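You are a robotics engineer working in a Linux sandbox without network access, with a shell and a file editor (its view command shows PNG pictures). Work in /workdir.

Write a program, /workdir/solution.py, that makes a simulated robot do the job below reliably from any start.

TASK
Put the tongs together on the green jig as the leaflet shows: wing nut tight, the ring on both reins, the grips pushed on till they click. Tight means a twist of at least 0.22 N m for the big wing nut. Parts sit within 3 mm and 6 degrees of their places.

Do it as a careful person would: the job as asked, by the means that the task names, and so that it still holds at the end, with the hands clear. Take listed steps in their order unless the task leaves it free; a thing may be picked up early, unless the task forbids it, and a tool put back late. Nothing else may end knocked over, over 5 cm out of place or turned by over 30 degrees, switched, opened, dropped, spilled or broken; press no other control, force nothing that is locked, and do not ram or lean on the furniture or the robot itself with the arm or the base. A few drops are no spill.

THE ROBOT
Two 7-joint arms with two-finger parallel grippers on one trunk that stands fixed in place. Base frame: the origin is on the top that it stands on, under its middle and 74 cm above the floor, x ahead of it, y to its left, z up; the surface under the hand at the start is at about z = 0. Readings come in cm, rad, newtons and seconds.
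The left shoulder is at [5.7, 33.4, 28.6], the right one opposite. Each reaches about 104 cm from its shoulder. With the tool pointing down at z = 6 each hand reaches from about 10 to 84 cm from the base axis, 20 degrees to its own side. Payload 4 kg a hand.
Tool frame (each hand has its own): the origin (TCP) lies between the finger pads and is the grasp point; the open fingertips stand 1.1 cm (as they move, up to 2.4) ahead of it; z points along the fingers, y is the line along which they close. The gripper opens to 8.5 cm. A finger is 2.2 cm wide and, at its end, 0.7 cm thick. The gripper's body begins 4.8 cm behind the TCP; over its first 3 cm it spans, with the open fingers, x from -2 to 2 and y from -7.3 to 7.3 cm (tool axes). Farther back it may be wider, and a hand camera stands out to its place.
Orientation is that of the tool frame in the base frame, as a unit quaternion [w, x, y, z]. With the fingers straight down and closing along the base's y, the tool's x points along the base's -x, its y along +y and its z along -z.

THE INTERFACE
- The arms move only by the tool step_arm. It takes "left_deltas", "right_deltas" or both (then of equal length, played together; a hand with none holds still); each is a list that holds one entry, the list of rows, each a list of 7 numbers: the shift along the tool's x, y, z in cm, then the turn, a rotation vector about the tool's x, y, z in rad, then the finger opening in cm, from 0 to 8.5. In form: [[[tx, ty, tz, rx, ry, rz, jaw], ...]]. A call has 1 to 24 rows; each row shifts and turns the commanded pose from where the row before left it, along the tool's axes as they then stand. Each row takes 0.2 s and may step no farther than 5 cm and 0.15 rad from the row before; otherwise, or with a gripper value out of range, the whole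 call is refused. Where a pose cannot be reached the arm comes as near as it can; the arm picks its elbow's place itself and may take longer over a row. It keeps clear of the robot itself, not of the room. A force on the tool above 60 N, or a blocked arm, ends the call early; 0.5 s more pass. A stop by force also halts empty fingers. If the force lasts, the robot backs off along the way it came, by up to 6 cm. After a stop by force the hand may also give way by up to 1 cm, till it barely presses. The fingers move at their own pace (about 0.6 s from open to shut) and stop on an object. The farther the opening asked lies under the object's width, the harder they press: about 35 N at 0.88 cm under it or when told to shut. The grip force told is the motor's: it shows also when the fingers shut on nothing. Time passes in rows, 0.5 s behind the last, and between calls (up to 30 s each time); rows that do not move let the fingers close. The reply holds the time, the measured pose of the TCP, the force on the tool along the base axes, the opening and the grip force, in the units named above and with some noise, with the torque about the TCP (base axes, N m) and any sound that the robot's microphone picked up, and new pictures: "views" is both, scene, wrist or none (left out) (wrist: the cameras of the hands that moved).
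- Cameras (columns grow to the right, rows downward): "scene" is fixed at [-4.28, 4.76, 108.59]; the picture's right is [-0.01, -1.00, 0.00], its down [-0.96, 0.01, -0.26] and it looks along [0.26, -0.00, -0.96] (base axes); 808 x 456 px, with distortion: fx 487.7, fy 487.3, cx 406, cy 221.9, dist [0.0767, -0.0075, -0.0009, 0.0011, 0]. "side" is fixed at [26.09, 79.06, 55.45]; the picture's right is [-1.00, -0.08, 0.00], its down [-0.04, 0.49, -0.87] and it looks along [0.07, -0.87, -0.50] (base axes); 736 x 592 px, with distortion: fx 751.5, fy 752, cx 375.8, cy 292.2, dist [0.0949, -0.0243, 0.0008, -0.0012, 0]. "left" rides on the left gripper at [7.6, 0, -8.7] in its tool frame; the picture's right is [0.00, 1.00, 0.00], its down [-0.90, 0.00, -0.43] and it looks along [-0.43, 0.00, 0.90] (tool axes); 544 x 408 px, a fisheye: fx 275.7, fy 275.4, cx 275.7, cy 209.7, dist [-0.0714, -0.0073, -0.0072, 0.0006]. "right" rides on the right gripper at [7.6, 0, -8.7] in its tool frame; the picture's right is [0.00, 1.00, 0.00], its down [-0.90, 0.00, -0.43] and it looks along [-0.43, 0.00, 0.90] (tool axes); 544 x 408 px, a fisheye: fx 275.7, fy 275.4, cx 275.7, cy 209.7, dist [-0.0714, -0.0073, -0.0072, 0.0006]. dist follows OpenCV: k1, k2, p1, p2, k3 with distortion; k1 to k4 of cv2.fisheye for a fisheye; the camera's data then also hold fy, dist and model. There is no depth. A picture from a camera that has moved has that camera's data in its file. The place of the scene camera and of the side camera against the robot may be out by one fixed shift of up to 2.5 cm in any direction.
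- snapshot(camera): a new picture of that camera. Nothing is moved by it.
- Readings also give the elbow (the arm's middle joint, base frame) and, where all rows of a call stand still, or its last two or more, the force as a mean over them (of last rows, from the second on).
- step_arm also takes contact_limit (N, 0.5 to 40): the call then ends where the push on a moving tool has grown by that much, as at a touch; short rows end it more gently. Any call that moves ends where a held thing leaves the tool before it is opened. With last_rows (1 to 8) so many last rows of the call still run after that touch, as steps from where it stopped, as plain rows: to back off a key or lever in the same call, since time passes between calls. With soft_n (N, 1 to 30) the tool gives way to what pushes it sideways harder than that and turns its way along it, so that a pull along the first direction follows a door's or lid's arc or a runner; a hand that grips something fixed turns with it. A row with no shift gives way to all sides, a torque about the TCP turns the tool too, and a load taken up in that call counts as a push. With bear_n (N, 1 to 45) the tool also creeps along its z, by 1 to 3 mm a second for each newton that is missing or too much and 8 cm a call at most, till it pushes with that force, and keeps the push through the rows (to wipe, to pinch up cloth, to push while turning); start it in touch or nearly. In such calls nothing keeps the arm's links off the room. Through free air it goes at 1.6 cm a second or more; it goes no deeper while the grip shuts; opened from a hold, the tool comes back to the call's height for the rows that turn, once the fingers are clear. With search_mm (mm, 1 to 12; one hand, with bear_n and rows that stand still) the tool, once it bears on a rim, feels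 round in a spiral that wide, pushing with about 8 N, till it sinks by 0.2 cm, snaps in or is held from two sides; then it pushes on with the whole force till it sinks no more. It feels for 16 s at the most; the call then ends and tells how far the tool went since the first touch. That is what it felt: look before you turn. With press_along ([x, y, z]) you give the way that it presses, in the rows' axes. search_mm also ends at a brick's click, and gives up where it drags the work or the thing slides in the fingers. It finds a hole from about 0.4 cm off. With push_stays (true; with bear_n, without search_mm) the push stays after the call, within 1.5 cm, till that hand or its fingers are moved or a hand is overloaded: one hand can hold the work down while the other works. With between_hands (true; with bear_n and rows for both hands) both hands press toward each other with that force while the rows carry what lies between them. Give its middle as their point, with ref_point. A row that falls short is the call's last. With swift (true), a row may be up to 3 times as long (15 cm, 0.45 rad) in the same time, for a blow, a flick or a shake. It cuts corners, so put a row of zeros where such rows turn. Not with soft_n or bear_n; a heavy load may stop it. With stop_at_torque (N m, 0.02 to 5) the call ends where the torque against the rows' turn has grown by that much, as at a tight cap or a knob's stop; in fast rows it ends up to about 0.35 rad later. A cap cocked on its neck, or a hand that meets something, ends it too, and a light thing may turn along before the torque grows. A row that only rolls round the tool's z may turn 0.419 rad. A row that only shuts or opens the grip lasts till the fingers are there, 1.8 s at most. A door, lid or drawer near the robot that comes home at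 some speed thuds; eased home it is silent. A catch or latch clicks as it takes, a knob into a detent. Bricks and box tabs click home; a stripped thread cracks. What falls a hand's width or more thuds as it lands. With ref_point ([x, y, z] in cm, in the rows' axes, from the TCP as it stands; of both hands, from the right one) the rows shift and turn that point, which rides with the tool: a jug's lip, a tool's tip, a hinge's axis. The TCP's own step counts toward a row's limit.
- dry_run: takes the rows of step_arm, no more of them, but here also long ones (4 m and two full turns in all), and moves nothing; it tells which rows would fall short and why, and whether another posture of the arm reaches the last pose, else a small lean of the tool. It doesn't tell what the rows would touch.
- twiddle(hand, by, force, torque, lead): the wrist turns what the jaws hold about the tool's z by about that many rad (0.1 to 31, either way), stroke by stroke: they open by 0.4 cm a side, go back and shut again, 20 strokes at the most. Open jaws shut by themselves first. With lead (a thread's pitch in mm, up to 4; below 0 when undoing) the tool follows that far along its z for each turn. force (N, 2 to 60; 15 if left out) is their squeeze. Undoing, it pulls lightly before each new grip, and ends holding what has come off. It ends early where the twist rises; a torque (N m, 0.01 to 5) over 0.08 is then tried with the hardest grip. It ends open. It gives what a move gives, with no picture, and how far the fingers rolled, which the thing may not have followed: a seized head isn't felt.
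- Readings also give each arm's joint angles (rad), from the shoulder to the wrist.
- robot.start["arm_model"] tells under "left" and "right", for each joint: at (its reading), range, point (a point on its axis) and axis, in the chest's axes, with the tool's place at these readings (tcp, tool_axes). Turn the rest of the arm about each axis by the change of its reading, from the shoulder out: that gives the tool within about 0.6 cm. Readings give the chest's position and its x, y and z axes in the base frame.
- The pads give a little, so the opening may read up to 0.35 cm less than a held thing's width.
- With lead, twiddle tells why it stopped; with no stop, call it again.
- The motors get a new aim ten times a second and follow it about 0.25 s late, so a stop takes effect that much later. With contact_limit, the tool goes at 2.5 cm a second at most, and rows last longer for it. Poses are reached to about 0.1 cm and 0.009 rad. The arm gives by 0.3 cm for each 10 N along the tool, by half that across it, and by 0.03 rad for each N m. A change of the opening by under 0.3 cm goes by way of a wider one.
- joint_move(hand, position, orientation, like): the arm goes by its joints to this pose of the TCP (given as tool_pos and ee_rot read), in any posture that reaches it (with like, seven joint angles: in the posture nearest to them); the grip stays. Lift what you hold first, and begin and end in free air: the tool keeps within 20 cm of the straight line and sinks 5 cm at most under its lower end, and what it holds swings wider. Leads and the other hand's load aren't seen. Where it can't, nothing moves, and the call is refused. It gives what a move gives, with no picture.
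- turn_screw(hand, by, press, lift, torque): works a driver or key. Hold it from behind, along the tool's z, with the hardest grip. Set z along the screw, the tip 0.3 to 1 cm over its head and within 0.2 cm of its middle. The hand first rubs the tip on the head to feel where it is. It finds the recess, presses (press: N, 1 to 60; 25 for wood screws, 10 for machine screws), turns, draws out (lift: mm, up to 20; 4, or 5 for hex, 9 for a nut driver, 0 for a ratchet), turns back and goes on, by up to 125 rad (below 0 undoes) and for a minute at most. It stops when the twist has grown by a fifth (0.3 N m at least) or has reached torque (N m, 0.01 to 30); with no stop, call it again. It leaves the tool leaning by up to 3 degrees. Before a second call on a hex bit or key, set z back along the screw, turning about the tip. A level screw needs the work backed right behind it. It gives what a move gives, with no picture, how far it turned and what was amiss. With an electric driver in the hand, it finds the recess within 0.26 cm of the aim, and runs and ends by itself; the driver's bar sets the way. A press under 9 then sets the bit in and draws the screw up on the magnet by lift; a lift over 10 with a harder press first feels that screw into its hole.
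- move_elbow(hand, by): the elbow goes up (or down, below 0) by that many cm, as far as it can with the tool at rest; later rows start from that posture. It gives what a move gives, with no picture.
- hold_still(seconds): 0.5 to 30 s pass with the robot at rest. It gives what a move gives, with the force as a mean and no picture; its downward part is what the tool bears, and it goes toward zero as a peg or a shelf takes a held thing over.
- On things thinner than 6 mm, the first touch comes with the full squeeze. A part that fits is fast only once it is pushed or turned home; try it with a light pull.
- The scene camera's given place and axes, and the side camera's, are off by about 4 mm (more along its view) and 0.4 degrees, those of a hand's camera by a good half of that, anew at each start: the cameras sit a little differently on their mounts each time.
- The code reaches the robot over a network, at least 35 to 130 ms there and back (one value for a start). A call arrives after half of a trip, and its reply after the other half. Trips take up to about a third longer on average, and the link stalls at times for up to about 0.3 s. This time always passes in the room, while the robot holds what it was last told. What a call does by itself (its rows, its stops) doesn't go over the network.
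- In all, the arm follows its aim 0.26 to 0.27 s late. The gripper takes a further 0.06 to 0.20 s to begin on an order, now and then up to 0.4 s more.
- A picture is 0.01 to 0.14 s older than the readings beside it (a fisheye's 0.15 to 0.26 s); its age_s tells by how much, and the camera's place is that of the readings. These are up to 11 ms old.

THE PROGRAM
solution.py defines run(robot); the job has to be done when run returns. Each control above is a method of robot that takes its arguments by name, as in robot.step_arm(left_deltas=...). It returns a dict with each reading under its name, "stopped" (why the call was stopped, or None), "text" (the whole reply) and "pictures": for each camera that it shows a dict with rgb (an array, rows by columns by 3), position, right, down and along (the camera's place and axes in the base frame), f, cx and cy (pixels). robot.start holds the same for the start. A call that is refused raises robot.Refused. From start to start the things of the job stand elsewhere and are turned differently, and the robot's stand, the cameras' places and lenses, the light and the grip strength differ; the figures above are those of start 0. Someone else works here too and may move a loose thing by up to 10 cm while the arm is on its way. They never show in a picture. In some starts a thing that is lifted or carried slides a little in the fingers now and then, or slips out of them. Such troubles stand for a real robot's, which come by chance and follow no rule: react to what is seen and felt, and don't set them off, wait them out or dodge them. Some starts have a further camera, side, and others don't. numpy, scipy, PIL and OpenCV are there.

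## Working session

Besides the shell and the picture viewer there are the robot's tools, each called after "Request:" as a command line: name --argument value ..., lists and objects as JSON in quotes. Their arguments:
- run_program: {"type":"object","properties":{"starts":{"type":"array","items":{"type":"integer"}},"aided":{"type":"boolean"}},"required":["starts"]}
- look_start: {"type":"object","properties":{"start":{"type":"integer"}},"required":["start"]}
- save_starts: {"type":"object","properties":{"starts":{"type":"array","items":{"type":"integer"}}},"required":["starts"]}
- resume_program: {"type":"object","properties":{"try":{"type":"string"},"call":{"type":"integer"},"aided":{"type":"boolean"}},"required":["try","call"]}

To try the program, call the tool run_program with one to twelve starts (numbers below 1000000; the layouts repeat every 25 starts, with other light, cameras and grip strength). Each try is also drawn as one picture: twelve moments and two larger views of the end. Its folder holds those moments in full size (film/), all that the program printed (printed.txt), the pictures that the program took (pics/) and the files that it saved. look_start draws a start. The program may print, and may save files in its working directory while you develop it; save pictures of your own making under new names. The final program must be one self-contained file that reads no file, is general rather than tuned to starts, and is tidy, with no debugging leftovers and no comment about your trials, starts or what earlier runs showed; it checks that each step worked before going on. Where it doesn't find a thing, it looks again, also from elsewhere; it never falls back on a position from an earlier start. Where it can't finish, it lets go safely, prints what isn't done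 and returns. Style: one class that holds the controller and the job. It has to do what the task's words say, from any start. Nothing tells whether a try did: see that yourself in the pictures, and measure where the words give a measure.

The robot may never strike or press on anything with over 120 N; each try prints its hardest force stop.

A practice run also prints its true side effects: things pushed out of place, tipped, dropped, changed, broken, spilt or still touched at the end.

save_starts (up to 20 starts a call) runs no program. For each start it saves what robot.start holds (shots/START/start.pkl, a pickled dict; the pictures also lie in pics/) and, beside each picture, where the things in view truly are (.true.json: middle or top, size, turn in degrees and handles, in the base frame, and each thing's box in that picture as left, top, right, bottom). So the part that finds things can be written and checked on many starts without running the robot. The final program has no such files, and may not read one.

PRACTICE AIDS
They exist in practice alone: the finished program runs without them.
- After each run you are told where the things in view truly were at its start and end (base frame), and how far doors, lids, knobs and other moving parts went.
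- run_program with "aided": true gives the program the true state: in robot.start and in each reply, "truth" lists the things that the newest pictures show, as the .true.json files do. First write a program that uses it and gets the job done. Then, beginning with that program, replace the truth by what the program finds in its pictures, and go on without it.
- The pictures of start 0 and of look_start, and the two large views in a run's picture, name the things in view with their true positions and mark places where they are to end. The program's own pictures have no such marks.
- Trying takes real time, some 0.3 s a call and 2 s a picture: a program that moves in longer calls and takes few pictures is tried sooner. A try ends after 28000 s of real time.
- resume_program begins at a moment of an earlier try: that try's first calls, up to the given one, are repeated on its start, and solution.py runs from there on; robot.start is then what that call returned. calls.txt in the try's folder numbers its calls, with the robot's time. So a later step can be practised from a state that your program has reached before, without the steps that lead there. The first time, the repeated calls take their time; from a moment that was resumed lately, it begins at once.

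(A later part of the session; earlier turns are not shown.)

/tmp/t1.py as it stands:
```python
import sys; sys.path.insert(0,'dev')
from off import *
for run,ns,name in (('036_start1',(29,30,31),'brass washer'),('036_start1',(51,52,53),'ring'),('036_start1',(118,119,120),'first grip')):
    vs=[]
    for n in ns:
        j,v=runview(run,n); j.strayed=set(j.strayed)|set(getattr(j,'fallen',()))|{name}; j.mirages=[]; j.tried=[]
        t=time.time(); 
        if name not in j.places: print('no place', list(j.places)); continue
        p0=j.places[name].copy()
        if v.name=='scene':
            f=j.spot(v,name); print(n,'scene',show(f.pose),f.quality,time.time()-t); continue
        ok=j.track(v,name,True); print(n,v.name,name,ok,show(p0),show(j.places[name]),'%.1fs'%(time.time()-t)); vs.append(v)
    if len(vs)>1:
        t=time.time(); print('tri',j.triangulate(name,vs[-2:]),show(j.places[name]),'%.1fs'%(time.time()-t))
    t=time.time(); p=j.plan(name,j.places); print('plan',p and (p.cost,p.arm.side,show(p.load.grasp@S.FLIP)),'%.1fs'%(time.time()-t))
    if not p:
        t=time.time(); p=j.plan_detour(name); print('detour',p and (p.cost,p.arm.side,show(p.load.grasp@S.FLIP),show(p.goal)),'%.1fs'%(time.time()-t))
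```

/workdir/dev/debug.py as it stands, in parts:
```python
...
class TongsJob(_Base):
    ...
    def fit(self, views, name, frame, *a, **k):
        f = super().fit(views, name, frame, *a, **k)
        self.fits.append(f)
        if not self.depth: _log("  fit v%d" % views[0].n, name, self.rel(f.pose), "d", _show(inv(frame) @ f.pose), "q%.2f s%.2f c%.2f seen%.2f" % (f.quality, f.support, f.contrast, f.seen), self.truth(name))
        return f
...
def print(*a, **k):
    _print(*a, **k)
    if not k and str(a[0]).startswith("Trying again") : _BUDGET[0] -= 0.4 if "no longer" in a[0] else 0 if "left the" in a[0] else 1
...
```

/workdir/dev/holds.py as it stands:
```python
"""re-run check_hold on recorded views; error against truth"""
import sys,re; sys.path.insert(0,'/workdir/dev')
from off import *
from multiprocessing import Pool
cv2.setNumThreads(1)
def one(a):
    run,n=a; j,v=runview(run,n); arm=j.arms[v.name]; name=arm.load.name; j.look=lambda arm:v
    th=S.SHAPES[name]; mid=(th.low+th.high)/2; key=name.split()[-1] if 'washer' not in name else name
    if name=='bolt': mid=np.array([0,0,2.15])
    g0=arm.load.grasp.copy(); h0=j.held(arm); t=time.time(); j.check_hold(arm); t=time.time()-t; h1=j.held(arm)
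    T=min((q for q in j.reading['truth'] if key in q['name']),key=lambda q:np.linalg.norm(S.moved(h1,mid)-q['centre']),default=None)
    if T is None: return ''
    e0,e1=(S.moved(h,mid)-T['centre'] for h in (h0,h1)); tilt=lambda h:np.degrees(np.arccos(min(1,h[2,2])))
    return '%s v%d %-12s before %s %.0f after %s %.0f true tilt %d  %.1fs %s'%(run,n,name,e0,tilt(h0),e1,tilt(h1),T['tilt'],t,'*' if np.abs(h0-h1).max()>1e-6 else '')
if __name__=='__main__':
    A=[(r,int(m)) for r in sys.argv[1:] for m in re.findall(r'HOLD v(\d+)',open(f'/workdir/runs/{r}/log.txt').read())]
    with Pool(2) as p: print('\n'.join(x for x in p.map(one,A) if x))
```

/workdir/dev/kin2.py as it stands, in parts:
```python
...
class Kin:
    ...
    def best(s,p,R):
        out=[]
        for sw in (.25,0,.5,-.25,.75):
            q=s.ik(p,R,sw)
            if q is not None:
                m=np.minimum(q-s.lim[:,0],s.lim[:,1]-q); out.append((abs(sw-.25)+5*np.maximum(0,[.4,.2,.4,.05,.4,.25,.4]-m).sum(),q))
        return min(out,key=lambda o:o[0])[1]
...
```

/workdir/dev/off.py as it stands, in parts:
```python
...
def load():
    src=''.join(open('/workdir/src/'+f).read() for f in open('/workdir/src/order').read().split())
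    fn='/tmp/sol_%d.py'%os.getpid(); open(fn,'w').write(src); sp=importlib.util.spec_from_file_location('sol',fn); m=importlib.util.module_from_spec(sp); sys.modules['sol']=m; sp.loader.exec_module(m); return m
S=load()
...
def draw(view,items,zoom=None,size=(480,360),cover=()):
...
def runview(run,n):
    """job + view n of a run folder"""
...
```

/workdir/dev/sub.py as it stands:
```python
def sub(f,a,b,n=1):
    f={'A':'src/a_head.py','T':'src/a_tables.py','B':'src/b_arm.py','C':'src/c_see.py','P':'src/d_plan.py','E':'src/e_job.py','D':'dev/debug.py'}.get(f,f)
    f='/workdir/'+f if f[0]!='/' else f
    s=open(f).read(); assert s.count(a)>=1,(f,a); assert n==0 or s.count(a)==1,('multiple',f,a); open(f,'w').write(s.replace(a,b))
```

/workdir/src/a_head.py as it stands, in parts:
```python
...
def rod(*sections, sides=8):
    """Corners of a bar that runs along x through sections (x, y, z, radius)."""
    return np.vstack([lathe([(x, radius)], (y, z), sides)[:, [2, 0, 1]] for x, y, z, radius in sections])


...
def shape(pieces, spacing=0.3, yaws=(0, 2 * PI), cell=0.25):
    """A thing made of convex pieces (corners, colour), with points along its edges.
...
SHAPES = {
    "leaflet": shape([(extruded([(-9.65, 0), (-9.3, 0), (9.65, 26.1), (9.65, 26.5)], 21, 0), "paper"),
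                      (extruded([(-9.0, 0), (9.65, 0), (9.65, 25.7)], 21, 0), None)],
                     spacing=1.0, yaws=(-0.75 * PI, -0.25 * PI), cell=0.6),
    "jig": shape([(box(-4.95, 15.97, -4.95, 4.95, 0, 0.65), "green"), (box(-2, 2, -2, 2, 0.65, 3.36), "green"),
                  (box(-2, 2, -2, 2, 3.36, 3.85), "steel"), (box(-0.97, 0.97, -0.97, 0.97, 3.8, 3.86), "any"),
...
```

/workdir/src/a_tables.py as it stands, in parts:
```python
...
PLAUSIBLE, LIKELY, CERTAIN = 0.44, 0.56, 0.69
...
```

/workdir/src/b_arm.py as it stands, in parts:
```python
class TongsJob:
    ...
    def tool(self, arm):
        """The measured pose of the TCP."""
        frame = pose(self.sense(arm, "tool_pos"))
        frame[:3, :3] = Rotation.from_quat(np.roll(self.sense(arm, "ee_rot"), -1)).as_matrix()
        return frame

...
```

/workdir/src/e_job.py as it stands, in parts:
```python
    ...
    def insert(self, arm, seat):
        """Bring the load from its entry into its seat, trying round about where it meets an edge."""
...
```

```bash
cd /workdir; sed -n '62,79p;262,300p' runs/037_start12/log.txt | sed -E 's/ q \[[^]]*\]//' | cut -c1-220
```

```text
  fit v16 wing nut [36.62 -16.91 0.00|0.0 0.0 134.1] d [0.10 0.02 0.00|0.0 0.0 0.1] q0.68 s0.75 c0.52 seen0.82 T[ 36.71 -16.95   1.1 ] y134 t0
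   #34 r step1  [36.23 -16.50 5.84|-0.0 -29.9 -46.0] e [-0.04 -0.04 -0.05] F [ 0.2 -0.7  0.2] Tz -0.02 w 3.15 g0  
   #35 r step10 cont=5 [36.13 -16.42 2.68|-0.0 -29.9 -46.0] e [ 0.04  0.06 -0.04] F [0.3 0.3 0.4] Tz 0.04 w 3.15 g0  
   #36 r step2  [36.14 -16.42 2.68|-0.0 -29.9 -46.0] e [ 0.04  0.05 -0.04] F [-0.5  1.   1.2] Tz 0.01 w 1.76 g24  
   #37 r step2  [36.14 -16.42 2.68|-0.0 -29.9 -46.0] e [ 0.04  0.05 -0.04] F [ 0.1  0.  -0.3] Tz 0.03 w 1.76 g24  
  fit v17 wing nut [36.58 -16.87 0.00|0.0 0.0 134.1] d [0.06 0.01 0.00|0.0 0.0 0.1] q0.70 s0.80 c0.46 seen0.69 T[ 36.71 -16.95   1.1 ] y134 t0
   #38 r step3  [36.15 -16.38 4.19|-0.0 -29.9 -46.0] e [ 0.08  0.04 -0.03] F [ 1.1  0.6 -0.4] Tz 0.01 w 1.76 g23 held [36.59 -16.83 1.51|0.0 0.0 134.1] 
   #39 r step6  [36.19 -16.36 12.97|-0.0 -29.9 -46.0] e [ 0.1  -0.    0.29] F [-0.6  0.7 -0.2] Tz 0.03 w 1.76 g24 held [36.63 -16.81 10.29|0.0 0.0 134.1] 
   #40 r step2  [36.19 -16.35 12.93|-0.0 -29.9 -46.0] e [ 0.11 -0.    0.25] F [-0.3  0.1 -0.3] Tz -0.02 w 1.76 g24 held [36.63 -16.80 10.25|0.0 0.0 134.1] 
  HOLD v18 wing nut [0.79 0.00 2.64|179.9 29.9 -0.2] SAME first [0.04 -0.00 0.01|0.0 -2.1 -0.2] T (array([ 0.12, -0.04,  1.81]), 0)
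   #41 r join  [39.05 -1.83 12.72|0.0 -30.0 -90.1] e [-0.01 -0.05  0.04] F [-0.8  0.4  0.1] Tz 0.03 w 1.7 g24 held [39.05 -2.46 10.04|-0.1 0.2 90.2] 
   #42 r step17 cont=6 [38.83 -1.85 4.16|0.0 -30.0 -90.1] e [-0.03  0.17 -0.02] F [ 0.  -0.4 -0.9] Tz 0.01 w 1.7 g24 held [38.83 -2.48 1.48|-0.1 0.2 90.2] 
   #43 r step2  [38.83 -1.83 4.20|0.0 -30.0 -90.1] e [-0.01  0.17  0.02] F [-0.4  0.2 -0.8] Tz -0.04 w 1.7 g23 held [38.83 -2.46 1.52|-0.1 0.2 90.2] 
  HOLD v19 wing nut [0.88 0.01 2.77|179.9 30.1 -0.1] CHANGED [0.01 -0.00 -0.16|0.0 -0.3 -0.1] first [0.01 -0.00 -0.16|0.0 -0.3 -0.1] T (array([ 0.19, -0.03,  1.97]), 1)
   #44 r step1  [38.83 -1.83 4.30|0.2 -29.9 -90.1] e [-0.01  0.17 -0.04] F [ 0.   0.  -0.6] Tz -0.01 w 1.7 g23 held [38.84 -2.45 1.46|-0.2 -0.2 90.1] 
   #45 r step11 cont=3 [38.95 -1.78 2.86|0.0 -30.0 -90.1] e [0.04 0.05 0.52] F [ 0.3 -0.3  1.3] Tz -0.01 w 1.7 g23 held [38.95 -2.41 0.02|-0.0 -0.1 90.1] the force on the tool changed by as much as was asked; the command
   #46 r step2  [38.96 -1.79 2.86|0.0 -30.0 -90.1] e [-0.01 -0.01  0.  ] F [0.3 0.6 0.9] Tz 0.01 w 2.52 g0  
   #47 r step7  [39.17 -1.76 12.63|0.2 -29.9 -90.1] e [ 0.02 -0.22  0.02] F [-0.2 -0.2  0. ] Tz 0.04 w 2.52 g0  
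 PICK wing nut right cost 1.0 open 3.2 grasp [-0.00 0.00 2.54|0.0 0.0 180.0] goal [0.00 0.00 7.20|0.0 0.0 180.0]
   #162 r join  [38.94 -2.61 12.36|0.1 0.0 -90.0] e [-0.    0.05 -0.02] F [1.1 0.  0.3] Tz -0.01 w 8.55 g0  
   #163 r step14 cont=6 [38.88 -2.51 5.56|0.1 -0.0 -89.8] e [ 0.1   0.11 -0.09] F [0.6 0.7 0.2] Tz 0.01 w 3.19 g0  
   #164 r step2  [38.89 -2.49 5.59|0.1 -0.0 -89.8] e [ 0.12  0.1  -0.06] F [0.2 0.3 0.1] Tz 0.01 w 3.19 g0  
  fit v52 wing nut [38.98 -2.51 0.00|0.0 0.0 90.5] d [0.09 0.01 0.00|-0.0 0.0 0.2] q0.72 s0.74 c0.68 seen0.84 T[39.   -2.65  1.1 ] y90 t0
   #165 r step1  [38.89 -2.49 5.59|0.1 -0.0 -89.8] e [ 0.02  0.09 -0.06] F [ 0.7 -0.3  0.4] Tz 0.04 w 3.19 g0  
   #166 r step9 cont=5 [38.95 -2.49 2.46|0.1 -0.0 -89.8] e [ 0.02  0.03 -0.08] F [ 1.  -0.9 -0.2] Tz -0.02 w 3.19 g0  
   #167 r step2  [38.95 -2.54 2.48|0.1 -0.0 -89.4] e [-0.03  0.03 -0.06] F [-0.2 -0.3  0.7] Tz 0.01 w 1.81 g24  
   #168 r step2  [38.95 -2.54 2.48|0.1 -0.0 -89.4] e [-0.03  0.03 -0.06] F [-0.3  0.  -0.1] Tz -0.02 w 1.81 g24  
  fit v53 wing nut [38.96 -2.53 0.00|0.0 0.0 90.2] d [-0.02 0.02 -0.00|0.0 -0.0 -0.3] q0.74 s0.81 c0.56 seen0.69 T[38.9  -2.65  1.1 ] y90 t0
   #169 r step4  [38.94 -2.52 4.07|0.1 -0.0 -89.4] e [-0.01  0.04  0.03] F [ 0.2 -0.8  0.2] Tz 0.0 w 1.81 g24 held [38.95 -2.51 1.59|0.0 0.0 90.2] 
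   #170 r step6  [38.80 -2.47 12.44|0.1 -0.0 -89.2] e [ 0.04  0.18 -0.04] F [-0.2 -0.3  0. ] Tz -0.02 w 1.81 g24 held [38.81 -2.46 9.96|0.0 0.0 90.3] 
   #171 r step2  [38.80 -2.46 12.40|0.1 -0.0 -89.4] e [ 0.05  0.18 -0.08] F [ 0.1 -0.4 -0.7] Tz 0.0 w 1.81 g24 held [38.81 -2.45 9.92|0.0 0.0 90.2] 
  HOLD v54 wing nut [0.01 0.01 2.48|-179.9 -0.0 0.5] SAME first [0.03 0.01 0.02|-0.0 -2.5 0.1] T (array([-0.09, -0.  ,  1.4 ]), 0)
   #172 r join  [-0.05 0.05 12.50|0.2 -0.0 0.1] e [0.06 0.06 0.02] F [-0.1 -0.9 -0.7] Tz 0.03 w 1.7 g24 held [-0.06 0.06 10.02|-0.0 -0.0 179.7] 
   #173 r step3 cont=6 [0.00 0.02 11.37|0.1 -0.1 0.6] e [ 0.03  0.01 -0.01] F [ 0.8  0.2 -0.7] Tz -0.02 w 1.7 g23 held [-0.00 0.03 8.89|0.0 0.1 -179.8] 
   #174 r step2  [-0.04 0.03 11.44|0.2 -0.0 0.6] e [0.04 0.05 0.06] F [ 0.1  0.7 -0.5] Tz -0.01 w 1.7 g24 held [-0.05 0.04 8.96|-0.0 -0.0 -179.8] 
  HOLD v55 wing nut [0.01 -0.01 2.77|-179.9 0.0 0.2] CHANGED [0.00 0.01 -0.29|-0.0 -0.0 0.3] first [0.00 0.01 -0.29|-0.0 -0.0 0.3] T (array([-0.13, -0.03,  1.74]), 0)
   #175 r step1  [-0.13 0.07 11.71|0.2 0.0 0.1] e [0.06 0.14 0.04] F [-0.2  0.5  0.2] Tz 0.0 w 1.7 g24 held [-0.14 0.07 8.94|-0.1 -0.0 179.9] 
   #176 r step11 cont=3 [-0.04 0.01 9.96|0.2 -0.0 0.1] e [0.   0.05 0.49] F [-0.6  0.1 -0.5] Tz -0.03 w 1.7 g24 held [-0.05 0.01 7.19|-0.1 -0.0 180.0] the force on the tool changed by as much as was asked; the commanded 
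   #177 r step10 bear=3 stop=0.3 [0.01 -0.00 9.90|0.1 0.2 179.9] e [-0.01 -0.05 -0.06] F [-0.2 -3.3  3.4] Tz 0.02 w 1.7 g24 held [0.04 -0.00 7.13|-0.0 -0.3 -0.3] 
   #178 r step2  [-0.01 -0.03 9.90|-0.0 0.2 179.9] e [-0.03  0.02  0.  ] F [-0.3  0.7  0. ] Tz -0.01 w 5.97 g0  
   #179 r step10  [-0.03 0.12 9.94|0.2 0.1 0.7] e [0.12 0.04 0.04] F [ 0.  -0.1  0.4] Tz 0.0 w 5.97 g0  
   #180 r step1  [-0.06 -0.02 9.03|0.1 0.2 0.5] e [-0.02  0.06 -0.06] F [-0.9 -0.4  0.2] Tz 0.02 w 5.97 g0  
   #181 r step2  [-0.02 0.03 9.04|0.2 0.4 0.4] e [ 0.03  0.02 -0.05] F [-0.2  0.4  0.2] Tz 0.03 w 1.81 g24 held [-0.05 0.03 6.27|-0.2 -0.4 -179.8] 
   #182 r step10 stop=0.2 [-0.04 -0.02 8.99|-0.2 0.0 -179.5] e [-0.02  0.04 -0.1 ] F [-0.8 -1.7  0.1] Tz -0.01 w 1.81 g24 held [-0.03 -0.01 6.22|0.2 -0.0 0.3] 
   #183 r step2  [-0.05 0.03 9.04|-0.0 -0.3 -179.4] e [ 0.03  0.05 -0.05] F [ 0.4  0.8 -0.2] Tz -0.01 w 5.99 g0  
   #184 r step10  [-0.12 0.01 9.06|0.2 0.4 0.4] e [ 0.01  0.12 -0.03] F [ 0.4  0.7 -0.1] Tz -0.04 w 5.99 g0  
   #185 r step1  [-0.12 -0.06 9.04|0.3 0.3 0.2] e [-0.06  0.12 -0.05] F [-0.6  0.1 -0.6] Tz 0.01 w 5.99 g0  
   #186 r step2  [-0.12 -0.04 9.05|0.3 0.3 0.2] e [-0.04  0.12 -0.04] F [0.9 0.4 0.5] Tz 0.05 w 1.79 g24 held [-0.14 -0.03 6.28|-0.3 -0.4 -179.9] 
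   #187 r step10 stop=0.2 [0.00 -0.00 9.01|-0.3 0.0 -179.9] e [-0.   -0.   -0.08] F [ 0.1 -5.3  0.2] Tz 0.0 w 1.79 g24 held [0.01 0.02 6.24|0.4 -0.0 -0.0] 
   #188 r step2  [-0.03 0.04 9.05|-0.5 -0.0 179.9] e [ 0.04  0.03 -0.04] F [-0.1  1.2 -0.3] Tz -0.02 w 5.99 g0  
   #189 r step10  [-0.02 0.09 9.04|0.4 0.2 0.5] e [ 0.09  0.02 -0.05] F [ 0.1 -0.6  0.5] Tz -0.01 w 5.96 g0  
   #190 r step1  [-0.03 0.04 9.04|0.3 0.2 0.4] e [ 0.04  0.03 -0.05] F [ 0.5 -0.3 -0.2] Tz 0.01 w 6.0 g0  
   #191 r step2  [-0.02 0.03 9.05|0.4 0.2 0.4] e [ 0.03  0.02 -0.04] F [-0.8  0.   0.4] Tz 0.0 w 1.81 g24 held [-0.04 0.04 6.28|-0.3 -0.3 -179.8] 
   #192 r step10 stop=0.2 [-0.05 0.02 8.98|-0.2 0.0 -179.6] e [ 0.02  0.05 -0.11] F [-1.6 -4.2 -0.1] Tz 0.06 w 1.81 g24 held [-0.04 0.03 6.21|0.2 -0.0 0.2] 
   #193 r step2  [-0.05 -0.04 8.99|-0.5 0.2 180.0] e [-0.04  0.05 -0.1 ] F [ 0.8 -0.6  0.1] Tz -0.03 w 5.95 g0  
   #194 r step10  [-0.10 0.05 8.97|0.0 0.3 0.5] e [ 0.05  0.1  -0.12] F [-1.  1. -1.] Tz -0.01 w 5.95 g0  
   #195 r step1  [-0.10 0.06 8.97|0.0 0.2 0.4] e [ 0.06  0.1  -0.12] F [ 0.6 -0.8 -1.3] Tz 0.01 w 5.95 g0  
```

```bash
cd /workdir; cat > /tmp/t8.py <<'E'
import sys; sys.path.insert(0,'dev')
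from off import *
from itertools import product
cases=[]
for run,n in (('036_start1',58),('036_start1',63),('036_start1',117),('036_start1',123),('037_start12',65),('037_start12',66),('037_start12',71)):
    j,v=runview(run,n); a=j.arms[v.name]; cases.append((j,[v],j.held(a),a.load.name,True))
for run,n in (('036_start1',56),('036_start1',54),('036_start1',60),('037_start12',62),('037_start12',63),('037_start12',69)):
    j,v=runview(run,n); 
    name=min(('first grip','second grip'),key=lambda k:np.linalg.norm(j.places[k][:3,3]-v.tool[:3,3])); cases.append((j,[v],j.places[name],name,False))
ims=[]
def setshape(r1,r2,sides,e=3.7,re=.7,a=-2.3):
    S.SHAPES['first grip']=S.SHAPES['second grip']=S.shape([(S.rod((-3.05,0,0,.88),(a,0,0,r1),(e,0,0,r2),(4.25,0,0,re),sides=sides),'orange'),(S.rod((-4.25,0,0,.9),(-3.05,0,0,.9),sides=16),'brass')])
for r1,r2,sides in product((1.06,1.1,1.14),(1.0,1.05,1.1),(16,)):
    setshape(r1,r2,sides); q=[];z=[]
    for j,vs,T,name,held in cases:
        f=j.fit(vs,name,T,S.FIXED if held else S.ON_TABLE,slack=.3); g=j.fit(vs,name,T,S.SWUNG if held else S.ANYHOW,slack=.3); q.append(f.quality); z.append((g.pose-T)[2,3])
    print(r1,r2,sides,np.array(q),'%.2f'%np.mean(q),np.array(z))
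setshape(1.1,1.1,16)
for j,vs,T,name,held in [cases[i] for i in (1,3,4,7,10,11)]:
    ims.append(draw(vs[0],[(name,T)],zoom=15,size=(520,520),cover=vs[0].robot))
cv2.imwrite('/tmp/a.png',np.vstack([np.hstack(ims[:3]),np.hstack(ims[3:])]))
E
python3 /tmp/t8.py
```

```text
1.06 1.0 16 [0.63 0.6  0.61 0.64 0.66 0.65 0.63 0.64 0.73 0.66 0.76 0.7  0.75] 0.67 [ 0.03  0.09  0.07 -0.02  0.04  0.01 -0.    0.65 -0.07  0.75  0.74  0.72  0.73]
1.06 1.05 16 [0.71 0.69 0.71 0.72 0.66 0.66 0.63 0.64 0.71 0.73 0.82 0.75 0.78] 0.71 [ 0.03  0.1   0.05  0.01  0.05 -0.02 -0.01  0.43 -0.07  0.5   0.42  0.47  0.5 ]
1.06 1.1 16 [0.76 0.76 0.77 0.79 0.64 0.63 0.61 0.74 0.71 0.8  0.85 0.84 0.86] 0.75 [ 0.01  0.08  0.04  0.01  0.12 -0.03 -0.    0.22 -0.09  0.22  0.1   0.21  0.24]
1.1 1.0 16 [0.65 0.65 0.63 0.66 0.69 0.68 0.66 0.67 0.73 0.7  0.79 0.74 0.78] 0.69 [ 0.03  0.07  0.07 -0.01  0.05  0.01 -0.    0.59 -0.09  0.55  0.55  0.59  0.6 ]
1.1 1.05 16 [0.73 0.74 0.72 0.74 0.69 0.67 0.65 0.67 0.7  0.78 0.86 0.82 0.83] 0.74 [ 0.01  0.08  0.04  0.02  0.04 -0.02 -0.01  0.39 -0.1   0.39  0.26  0.36  0.39]
1.1 1.1 16 [0.77 0.79 0.78 0.8  0.66 0.64 0.62 0.76 0.68 0.84 0.88 0.88 0.9 ] 0.77 [-0.    0.05  0.03  0.01  0.11 -0.03 -0.01  0.17 -0.03  0.11 -0.01  0.1   0.15]
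1.14 1.0 16 [0.65 0.66 0.64 0.67 0.7  0.69 0.67 0.67 0.69 0.73 0.82 0.77 0.8 ] 0.70 [ 0.03  0.06  0.07 -0.02  0.03 -0.01 -0.02  0.58 -0.09  0.4   0.33  0.44  0.45]
1.14 1.05 16 [0.74 0.74 0.73 0.75 0.69 0.68 0.65 0.7  0.67 0.8  0.87 0.84 0.86] 0.75 [ 0.    0.05  0.04  0.01  0.03 -0.03 -0.01  0.35 -0.03  0.26 -0.09  0.25  0.27]
1.14 1.1 16 [0.77 0.79 0.78 0.8  0.65 0.65 0.62 0.78 0.66 0.84 0.87 0.89 0.9 ] 0.77 [-0.02  0.01  0.03 -0.01  0.08 -0.02 -0.01  0.12 -0.04  0.01 -0.27 -0.02  0.06]
```

View /tmp/a.png

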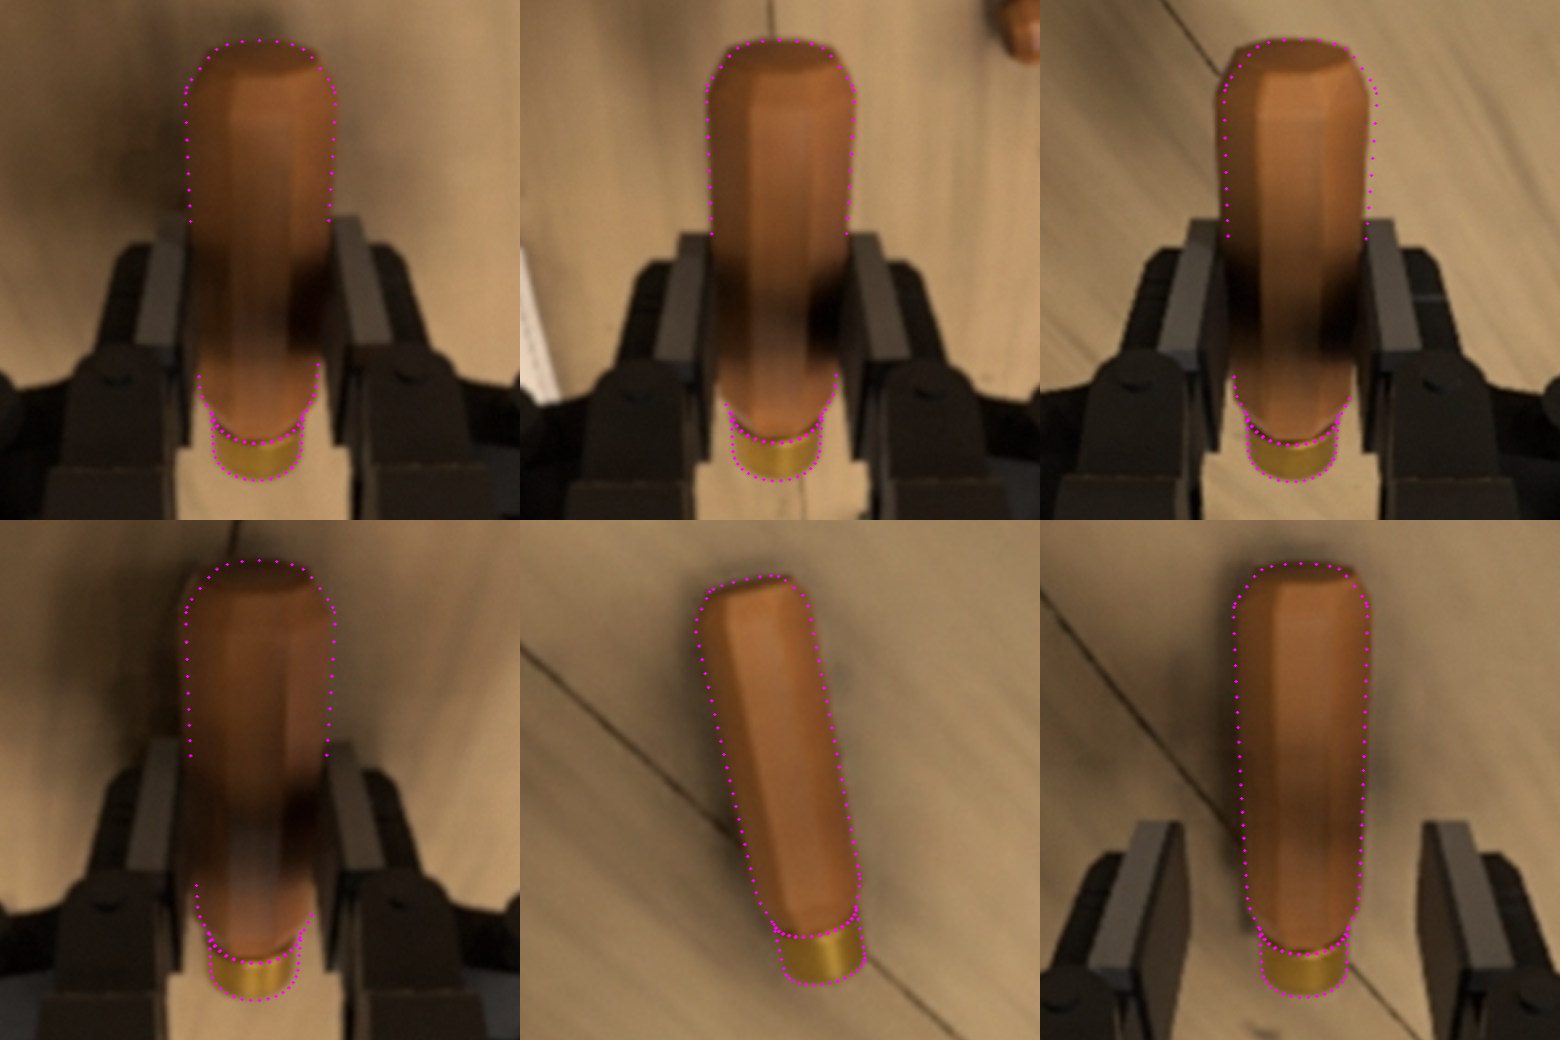

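```bash
cd /workdir; PYTHONPATH=dev python3 - <<'E'
from sub import sub
sub('A','''GRIP = shape([(rod((-3.05, 0, 0, 0.88), (-2.3, 0, 0, 1.06), (3.7, 0, 0, 1.0), (4.25, 0, 0, 0.7), sides=16), "orange"),''','''GRIP = shape([(rod((-3.05, 0, 0, 0.88), (-2.4, 0, 0, 1.1), (3.75, 0, 0, 1.1), (4.25, 0, 0, 0.8)), "orange"),''')
sub('C','''        best = flat if flat.quality > free.quality - (0.04 if leans else 0.15) else free
        if best.quality > LIKELY - 0.03:
            self.places[name] = best.pose
''','''        if max(flat.quality, free.quality) > LIKELY - 0.05:
            self.places[name] = flat.pose if flat.quality > free.quality - (0.04 if leans else 0.15) else free.pose
''')
sub('E','''                found.quality -= 0.04 + 0.06 * distance + 0.5 * angle
''','''                found.quality -= 0.05 + 0.06 * distance + 0.7 * angle
''')
E
python3 dev/holds.py 036_start1 037_start7 037_start12 | grep '\*$'; python3 /tmp/t1.py
```

```text
036_start1 v46 wing nut     before [0.09 0.17 0.09] 0 after [ 0.1   0.17 -0.02] 0 true tilt 0  2.5s *
036_start1 v66 bolt         before [0.04 0.02 0.03] 0 after [ 0.04  0.02 -0.04] 2 true tilt 0  3.8s *
036_start1 v95 bolt         before [ 0.03 -0.01  0.  ] 0 after [ 0.03 -0.01 -0.07] 2 true tilt 0  3.9s *
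036_start1 v100 lower half   before [ 0.02 -0.14  0.03] 0 after [-0.04 -0.03 -0.29] 2 true tilt 86  4.3s *
036_start1 v105 upper half   before [ 0.04 -0.14  0.01] 0 after [ 0.02 -0.16 -0.  ] 0 true tilt 90  4.1s *
036_start1 v127 bolt         before [-0.01 -0.03 -0.05] 0 after [-0.01 -0.03 -0.12] 2 true tilt 0  3.8s *
036_start1 v132 lower half   before [ 0.02 -0.13  0.04] 0 after [-0.04 -0.01 -0.28] 2 true tilt 86  3.7s *
037_start7 v29 bolt         before [-0.01  0.    1.61] 0 after [-0.17  0.06 -0.31] 0 true tilt 0  3.9s *
037_start7 v61 wing nut     before [-0.05  0.02  0.27] 0 after [-0.05  0.   -0.08] 0 true tilt 0  2.9s *
037_start12 v19 wing nut     before [ 0.19 -0.03  0.2 ] 0 after [ 0.25 -0.03  0.07] 0 true tilt 1  2.7s *
037_start12 v55 wing nut     before [0.03 0.14 0.34] 0 after [0.02 0.2  0.12] 0 true tilt 0  1.5s *
037_start12 v60 ring         before [ 0.04  0.04 -0.04] 0 after [ 0.04 -0.02 -0.14] 1 true tilt 0  1.6s *
037_start12 v65 first grip   before [-0.12 -0.   -0.04] 0 after [-0.07 -0.03 -0.03] 1 true tilt 90  0.8s *
037_start12 v66 first grip   before [-0.1  -0.04  0.02] 0 after [-0.05 -0.04  0.06] 1 true tilt 90  0.7s *
037_start12 v71 second grip  before [-0.06  0.06 -0.12] 0 after [-0.01  0.04 -0.26] 3 true tilt 90  0.8s *
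037_start12 v72 second grip  before [-0.11  0.1  -0.08] 0 after [-0.05  0.09 -0.16] 4 true tilt 94  0.8s *
29 left brass washer True [38.04 29.23  0.    0.    0.    0.  ] [45.61 21.92  0.51 -0.19 -6.6  -0.07] 1.3s
30 scene [44.84 21.35  2.24  1.54 -2.4  -1.56] 0.9451721446818954 0.6699631214141846
31 left brass washer True [36.71 31.15  2.2   0.    0.   -0.02] [45.53 22.04  0.37 -2.23 -6.16  0.43] 1.9s
tri True [45.76 21.94  0.    0.   -0.    1.3 ] 0.7s
plan (np.float64(0.6491805297193052), 'left', array([ 0.  ,  0.  ,  2.45, -0.  ,  0.  , 90.  ])) 0.8s
51 left ring True [48.69  6.29  0.    0.    0.    0.  ] [  40.76   11.26    0.82  119.68   16.14 -117.07] 1.7s
52 scene [  40.59   11.22    0.86  130.71   18.48 -108.96] 0.6309926717784372 2.401853561401367
53 left ring True [49.16  9.32  0.97  0.    0.    0.29] [  41.02   11.34    1.01  113.06   12.63 -120.79] 2.0s
tri True [  40.73   11.31    0.7   118.51   17.01 -118.51] 0.9s
plan (np.float64(6.548550539429723), 'right', array([ -1.4 ,   0.  ,   0.55,  -0.  , -45.  ,  -0.  ])) 5.0s
118 right first grip True [ 29.48 -46.44   0.     0.     0.     0.  ] [ 36.   -41.06   0.67  -0.51  -3.4    8.33] 1.3s
119 scene [ 35.91 -41.22   0.98   7.85  -0.37  10.71] 0.8395718430499917 2.970701217651367
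120 right first grip True [ 27.52 -47.5    1.1    0.     0.   -77.89] [ 36.15 -41.02   0.7   -6.1   -1.99  10.41] 2.0s
tri True [ 35.85 -41.08   1.1    0.    -0.    13.86] 0.8s
plan (np.float64(1.0208398705455237), 'right', array([ 0.  ,  0.  ,  1.62, -0.  ,  0.  , -0.  ])) 0.7s
```

```bash
cd /workdir; sed -n '368,450p' runs/037_start12/log.txt | sed -E 's/ q \[[^]]*\]//; s/first \[[^]]*\]//' | grep -v "join\|spot" | cut -c1-250 | awk '/HOLD/{c=7} c-->0 || /STEP/'
```

```text
  HOLD v59 ring [-0.01 0.01 1.01|179.9 0.1 0.2] SAME  T (array([-0.03,  0.05,  0.94]), 0)
   #263 r step13 cont=6 [25.73 0.09 6.07|-0.1 -0.2 0.1] e [ 0.09 -0.04  0.01] F [-0.2 -0.2 -0.3] Tz -0.02 w 6.6 g24 held [25.75 0.09 5.06|-0.1 0.2 179.9] 
   #264 r step2  [25.74 0.07 6.07|-0.1 -0.2 0.1] e [ 0.07 -0.05  0.01] F [ 0.  -0.4 -0.9] Tz 0.01 w 6.6 g24 held [25.76 0.07 5.06|-0.1 0.2 179.9] 
  HOLD v60 ring [-0.06 0.01 1.11|179.9 -0.5 -0.0] CHANGED [-0.06 0.00 -0.10|0.0 0.6 0.2]  T (array([-0.05, -0.03,  0.97]), 0)
   #265 r step1  [25.72 0.21 6.08|-0.2 0.5 -0.3] e [ 0.21 -0.08 -0.08] F [-0.3  0.3 -0.2] Tz 0.01 w 6.6 g24 held [25.78 0.21 4.97|0.0 0.0 179.8] 
   #266 r step22 cont=8 [21.38 0.01 6.16|-0.2 0.5 -0.3] e [ 0.02 -0.04 -0.  ] F [0.3 0.1 0.2] Tz -0.04 w 6.6 g24 held [21.44 0.02 5.05|0.0 0.0 179.8] 
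   #267 r step22 cont=8 [17.08 -0.04 6.23|-0.2 0.5 -0.3] e [-0.04 -0.04  0.07] F [-0.4 -0.2 -2.1] Tz -0.03 w 6.6 g23 held [17.14 -0.04 5.12|0.0 0.0 179.8] 
   #268 r step2  [17.05 -0.02 6.24|-0.0 0.5 -0.3] e [-0.02 -0.01  0.08] F [ 0.2 -0.6 -0.3] Tz -0.01 w 7.33 g0  
   #269 r step5  [17.06 -0.08 12.38|-0.0 0.5 -0.3] e [-0.08 -0.02 -0.01] F [-0.3 -0.1  0.3] Tz -0.02 w 7.33 g0  
   #270 r step2  [17.04 -0.07 12.36|0.0 0.5 0.1] e [-0.07  0.   -0.03] F [-0.4 -0.7 -0.5] Tz 0.0 w 8.54 g0  
STEP mount first grip call 270 t 753 real 1055 cpu 133
  HOLD v65 first grip [-0.02 0.07 1.57|179.9 0.1 1.4] SAME  T (array([-0.09, -0.02,  1.53]), 90)
   #284 r step12 cont=6 [29.14 2.27 6.64|0.0 0.0 -178.6] e [-0.12 -0.04 -0.01] F [ 0.6 -0.2  0.6] Tz 0.0 w 2.22 g24 held [29.12 2.20 5.07|-0.1 -0.1 -0.0] 
   #285 r step2  [29.15 2.31 6.69|-0.2 0.0 -178.6] e [-0.08 -0.05  0.04] F [-0.1 -0.3 -0.5] Tz 0.01 w 2.22 g24 held [29.13 2.24 5.12|0.1 -0.1 -0.0] 
  HOLD v66 first grip [-0.02 0.07 1.57|179.9 0.1 1.4] SAME  T (array([-0.06, -0.03,  1.59]), 90)
   #286 r step1  [29.15 2.30 6.68|-0.2 0.0 -178.6] e [-0.09 -0.05  0.03] F [0.6 0.8 0.3] Tz -0.02 w 2.22 g23 held [29.13 2.23 5.11|0.1 -0.1 -0.0] 
   #287 r step14 cont=14 [26.30 2.35 6.62|-0.2 0.0 -178.6] e [-0.05  0.05 -0.03] F [ 0.5 -0.5  0.4] Tz -0.02 w 2.22 g24 held [26.28 2.28 5.05|0.1 -0.1 -0.0] 
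   #288 r step14 cont=14 [24.05 2.41 6.65|0.0 0.2 -179.1] e [ 0.02 -0.45  0.  ] F [ 1.4 -7.3  0.8] Tz -0.17 w 2.23 g24 held [24.04 2.34 5.08|-0.0 -0.3 -0.5]  heard=snap
   #289 r step2  [24.06 2.41 6.65|0.0 0.2 -179.3] e [ 0.02 -0.46  0.  ] F [0.8 0.1 0.4] Tz 0.03 w 2.98 g0  
   #290 r step4  [23.61 2.32 12.39|-0.2 0.2 -178.6] e [-0.07 -0.01  0.01] F [-0.8  0.3 -0.2] Tz -0.01 w 2.98 g0  
   #291 r step2  [23.65 2.31 12.36|-0.0 -0.2 -178.8] e [-0.08 -0.05 -0.02] F [-0.3  0.1  0.3] Tz 0.02 w 8.51 g0  
STEP mount second grip call 291 t 807 real 1132 cpu 143
  HOLD v71 second grip [-0.08 0.07 1.52|-179.8 -0.0 1.1] SAME  T (array([-0.03,  0.01,  1.4 ]), 90)
   #305 r step12 cont=6 [29.08 -2.31 6.50|0.2 -0.1 -179.0] e [-0.06  0.08 -0.1 ] F [-0.8 -0.2 -0.5] Tz 0.01 w 2.2 g24 held [28.99 -2.39 4.98|-0.1 0.1 -0.2] 
   #306 r step2  [29.08 -2.29 6.54|0.2 -0.1 -179.0] e [-0.04  0.08 -0.06] F [ 0.3 -1.2 -0.4] Tz -0.02 w 2.2 g24 held [28.99 -2.37 5.02|-0.1 0.1 -0.2] 
  HOLD v72 second grip [-0.07 0.07 1.57|-179.9 -3.6 1.2] CHANGED [0.01 -0.01 -0.05|-0.1 3.6 -0.1]  T (array([ 0.02, -0.04,  1.44]), 94)
   #307 r step1  [29.04 -2.18 6.59|0.4 3.7 -179.0] e [ 0.06  0.01 -0.06] F [-0.7  0.4 -0.3] Tz -0.01 w 2.2 g24 held [29.07 -2.26 5.02|-0.2 -0.2 -0.2] 
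   #308 r step14 cont=14 [26.29 -2.18 6.64|0.4 3.6 -178.9] e [ 0.06  0.01 -0.01] F [-0.8  0.2 -1.1] Tz 0.02 w 2.2 g24 held [26.32 -2.27 5.07|-0.3 -0.1 -0.2] 
   #309 r step14 cont=14 [23.94 -2.30 6.59|0.4 4.0 -179.4] e [-0.06 -0.39 -0.06] F [ 0.6 -7.9 -1.2] Tz -0.16 w 2.2 g24 held [23.98 -2.38 5.02|-0.2 -0.4 -0.6]  heard=snap
   #310 r step2  [23.95 -2.27 6.57|0.4 3.8 -179.5] e [-0.03 -0.4  -0.08] F [-0.9  0.3 -0.5] Tz 0.03 w 2.94 g0  
   #311 r step4  [23.54 -2.34 12.52|-0.1 3.5 -179.0] e [-0.1   0.01  0.07] F [ 0.1 -0.2  0.2] Tz -0.01 w 2.97 g0  
   #312 r step2  [23.54 -2.35 12.45|0.1 3.5 -179.0] e [-0.11  0.01  0.  ] F [ 0.5  0.3 -0.2] Tz 0.0 w 8.51 g0  
STEP mount ring call 312 t 857 real 1206 cpu 152
```

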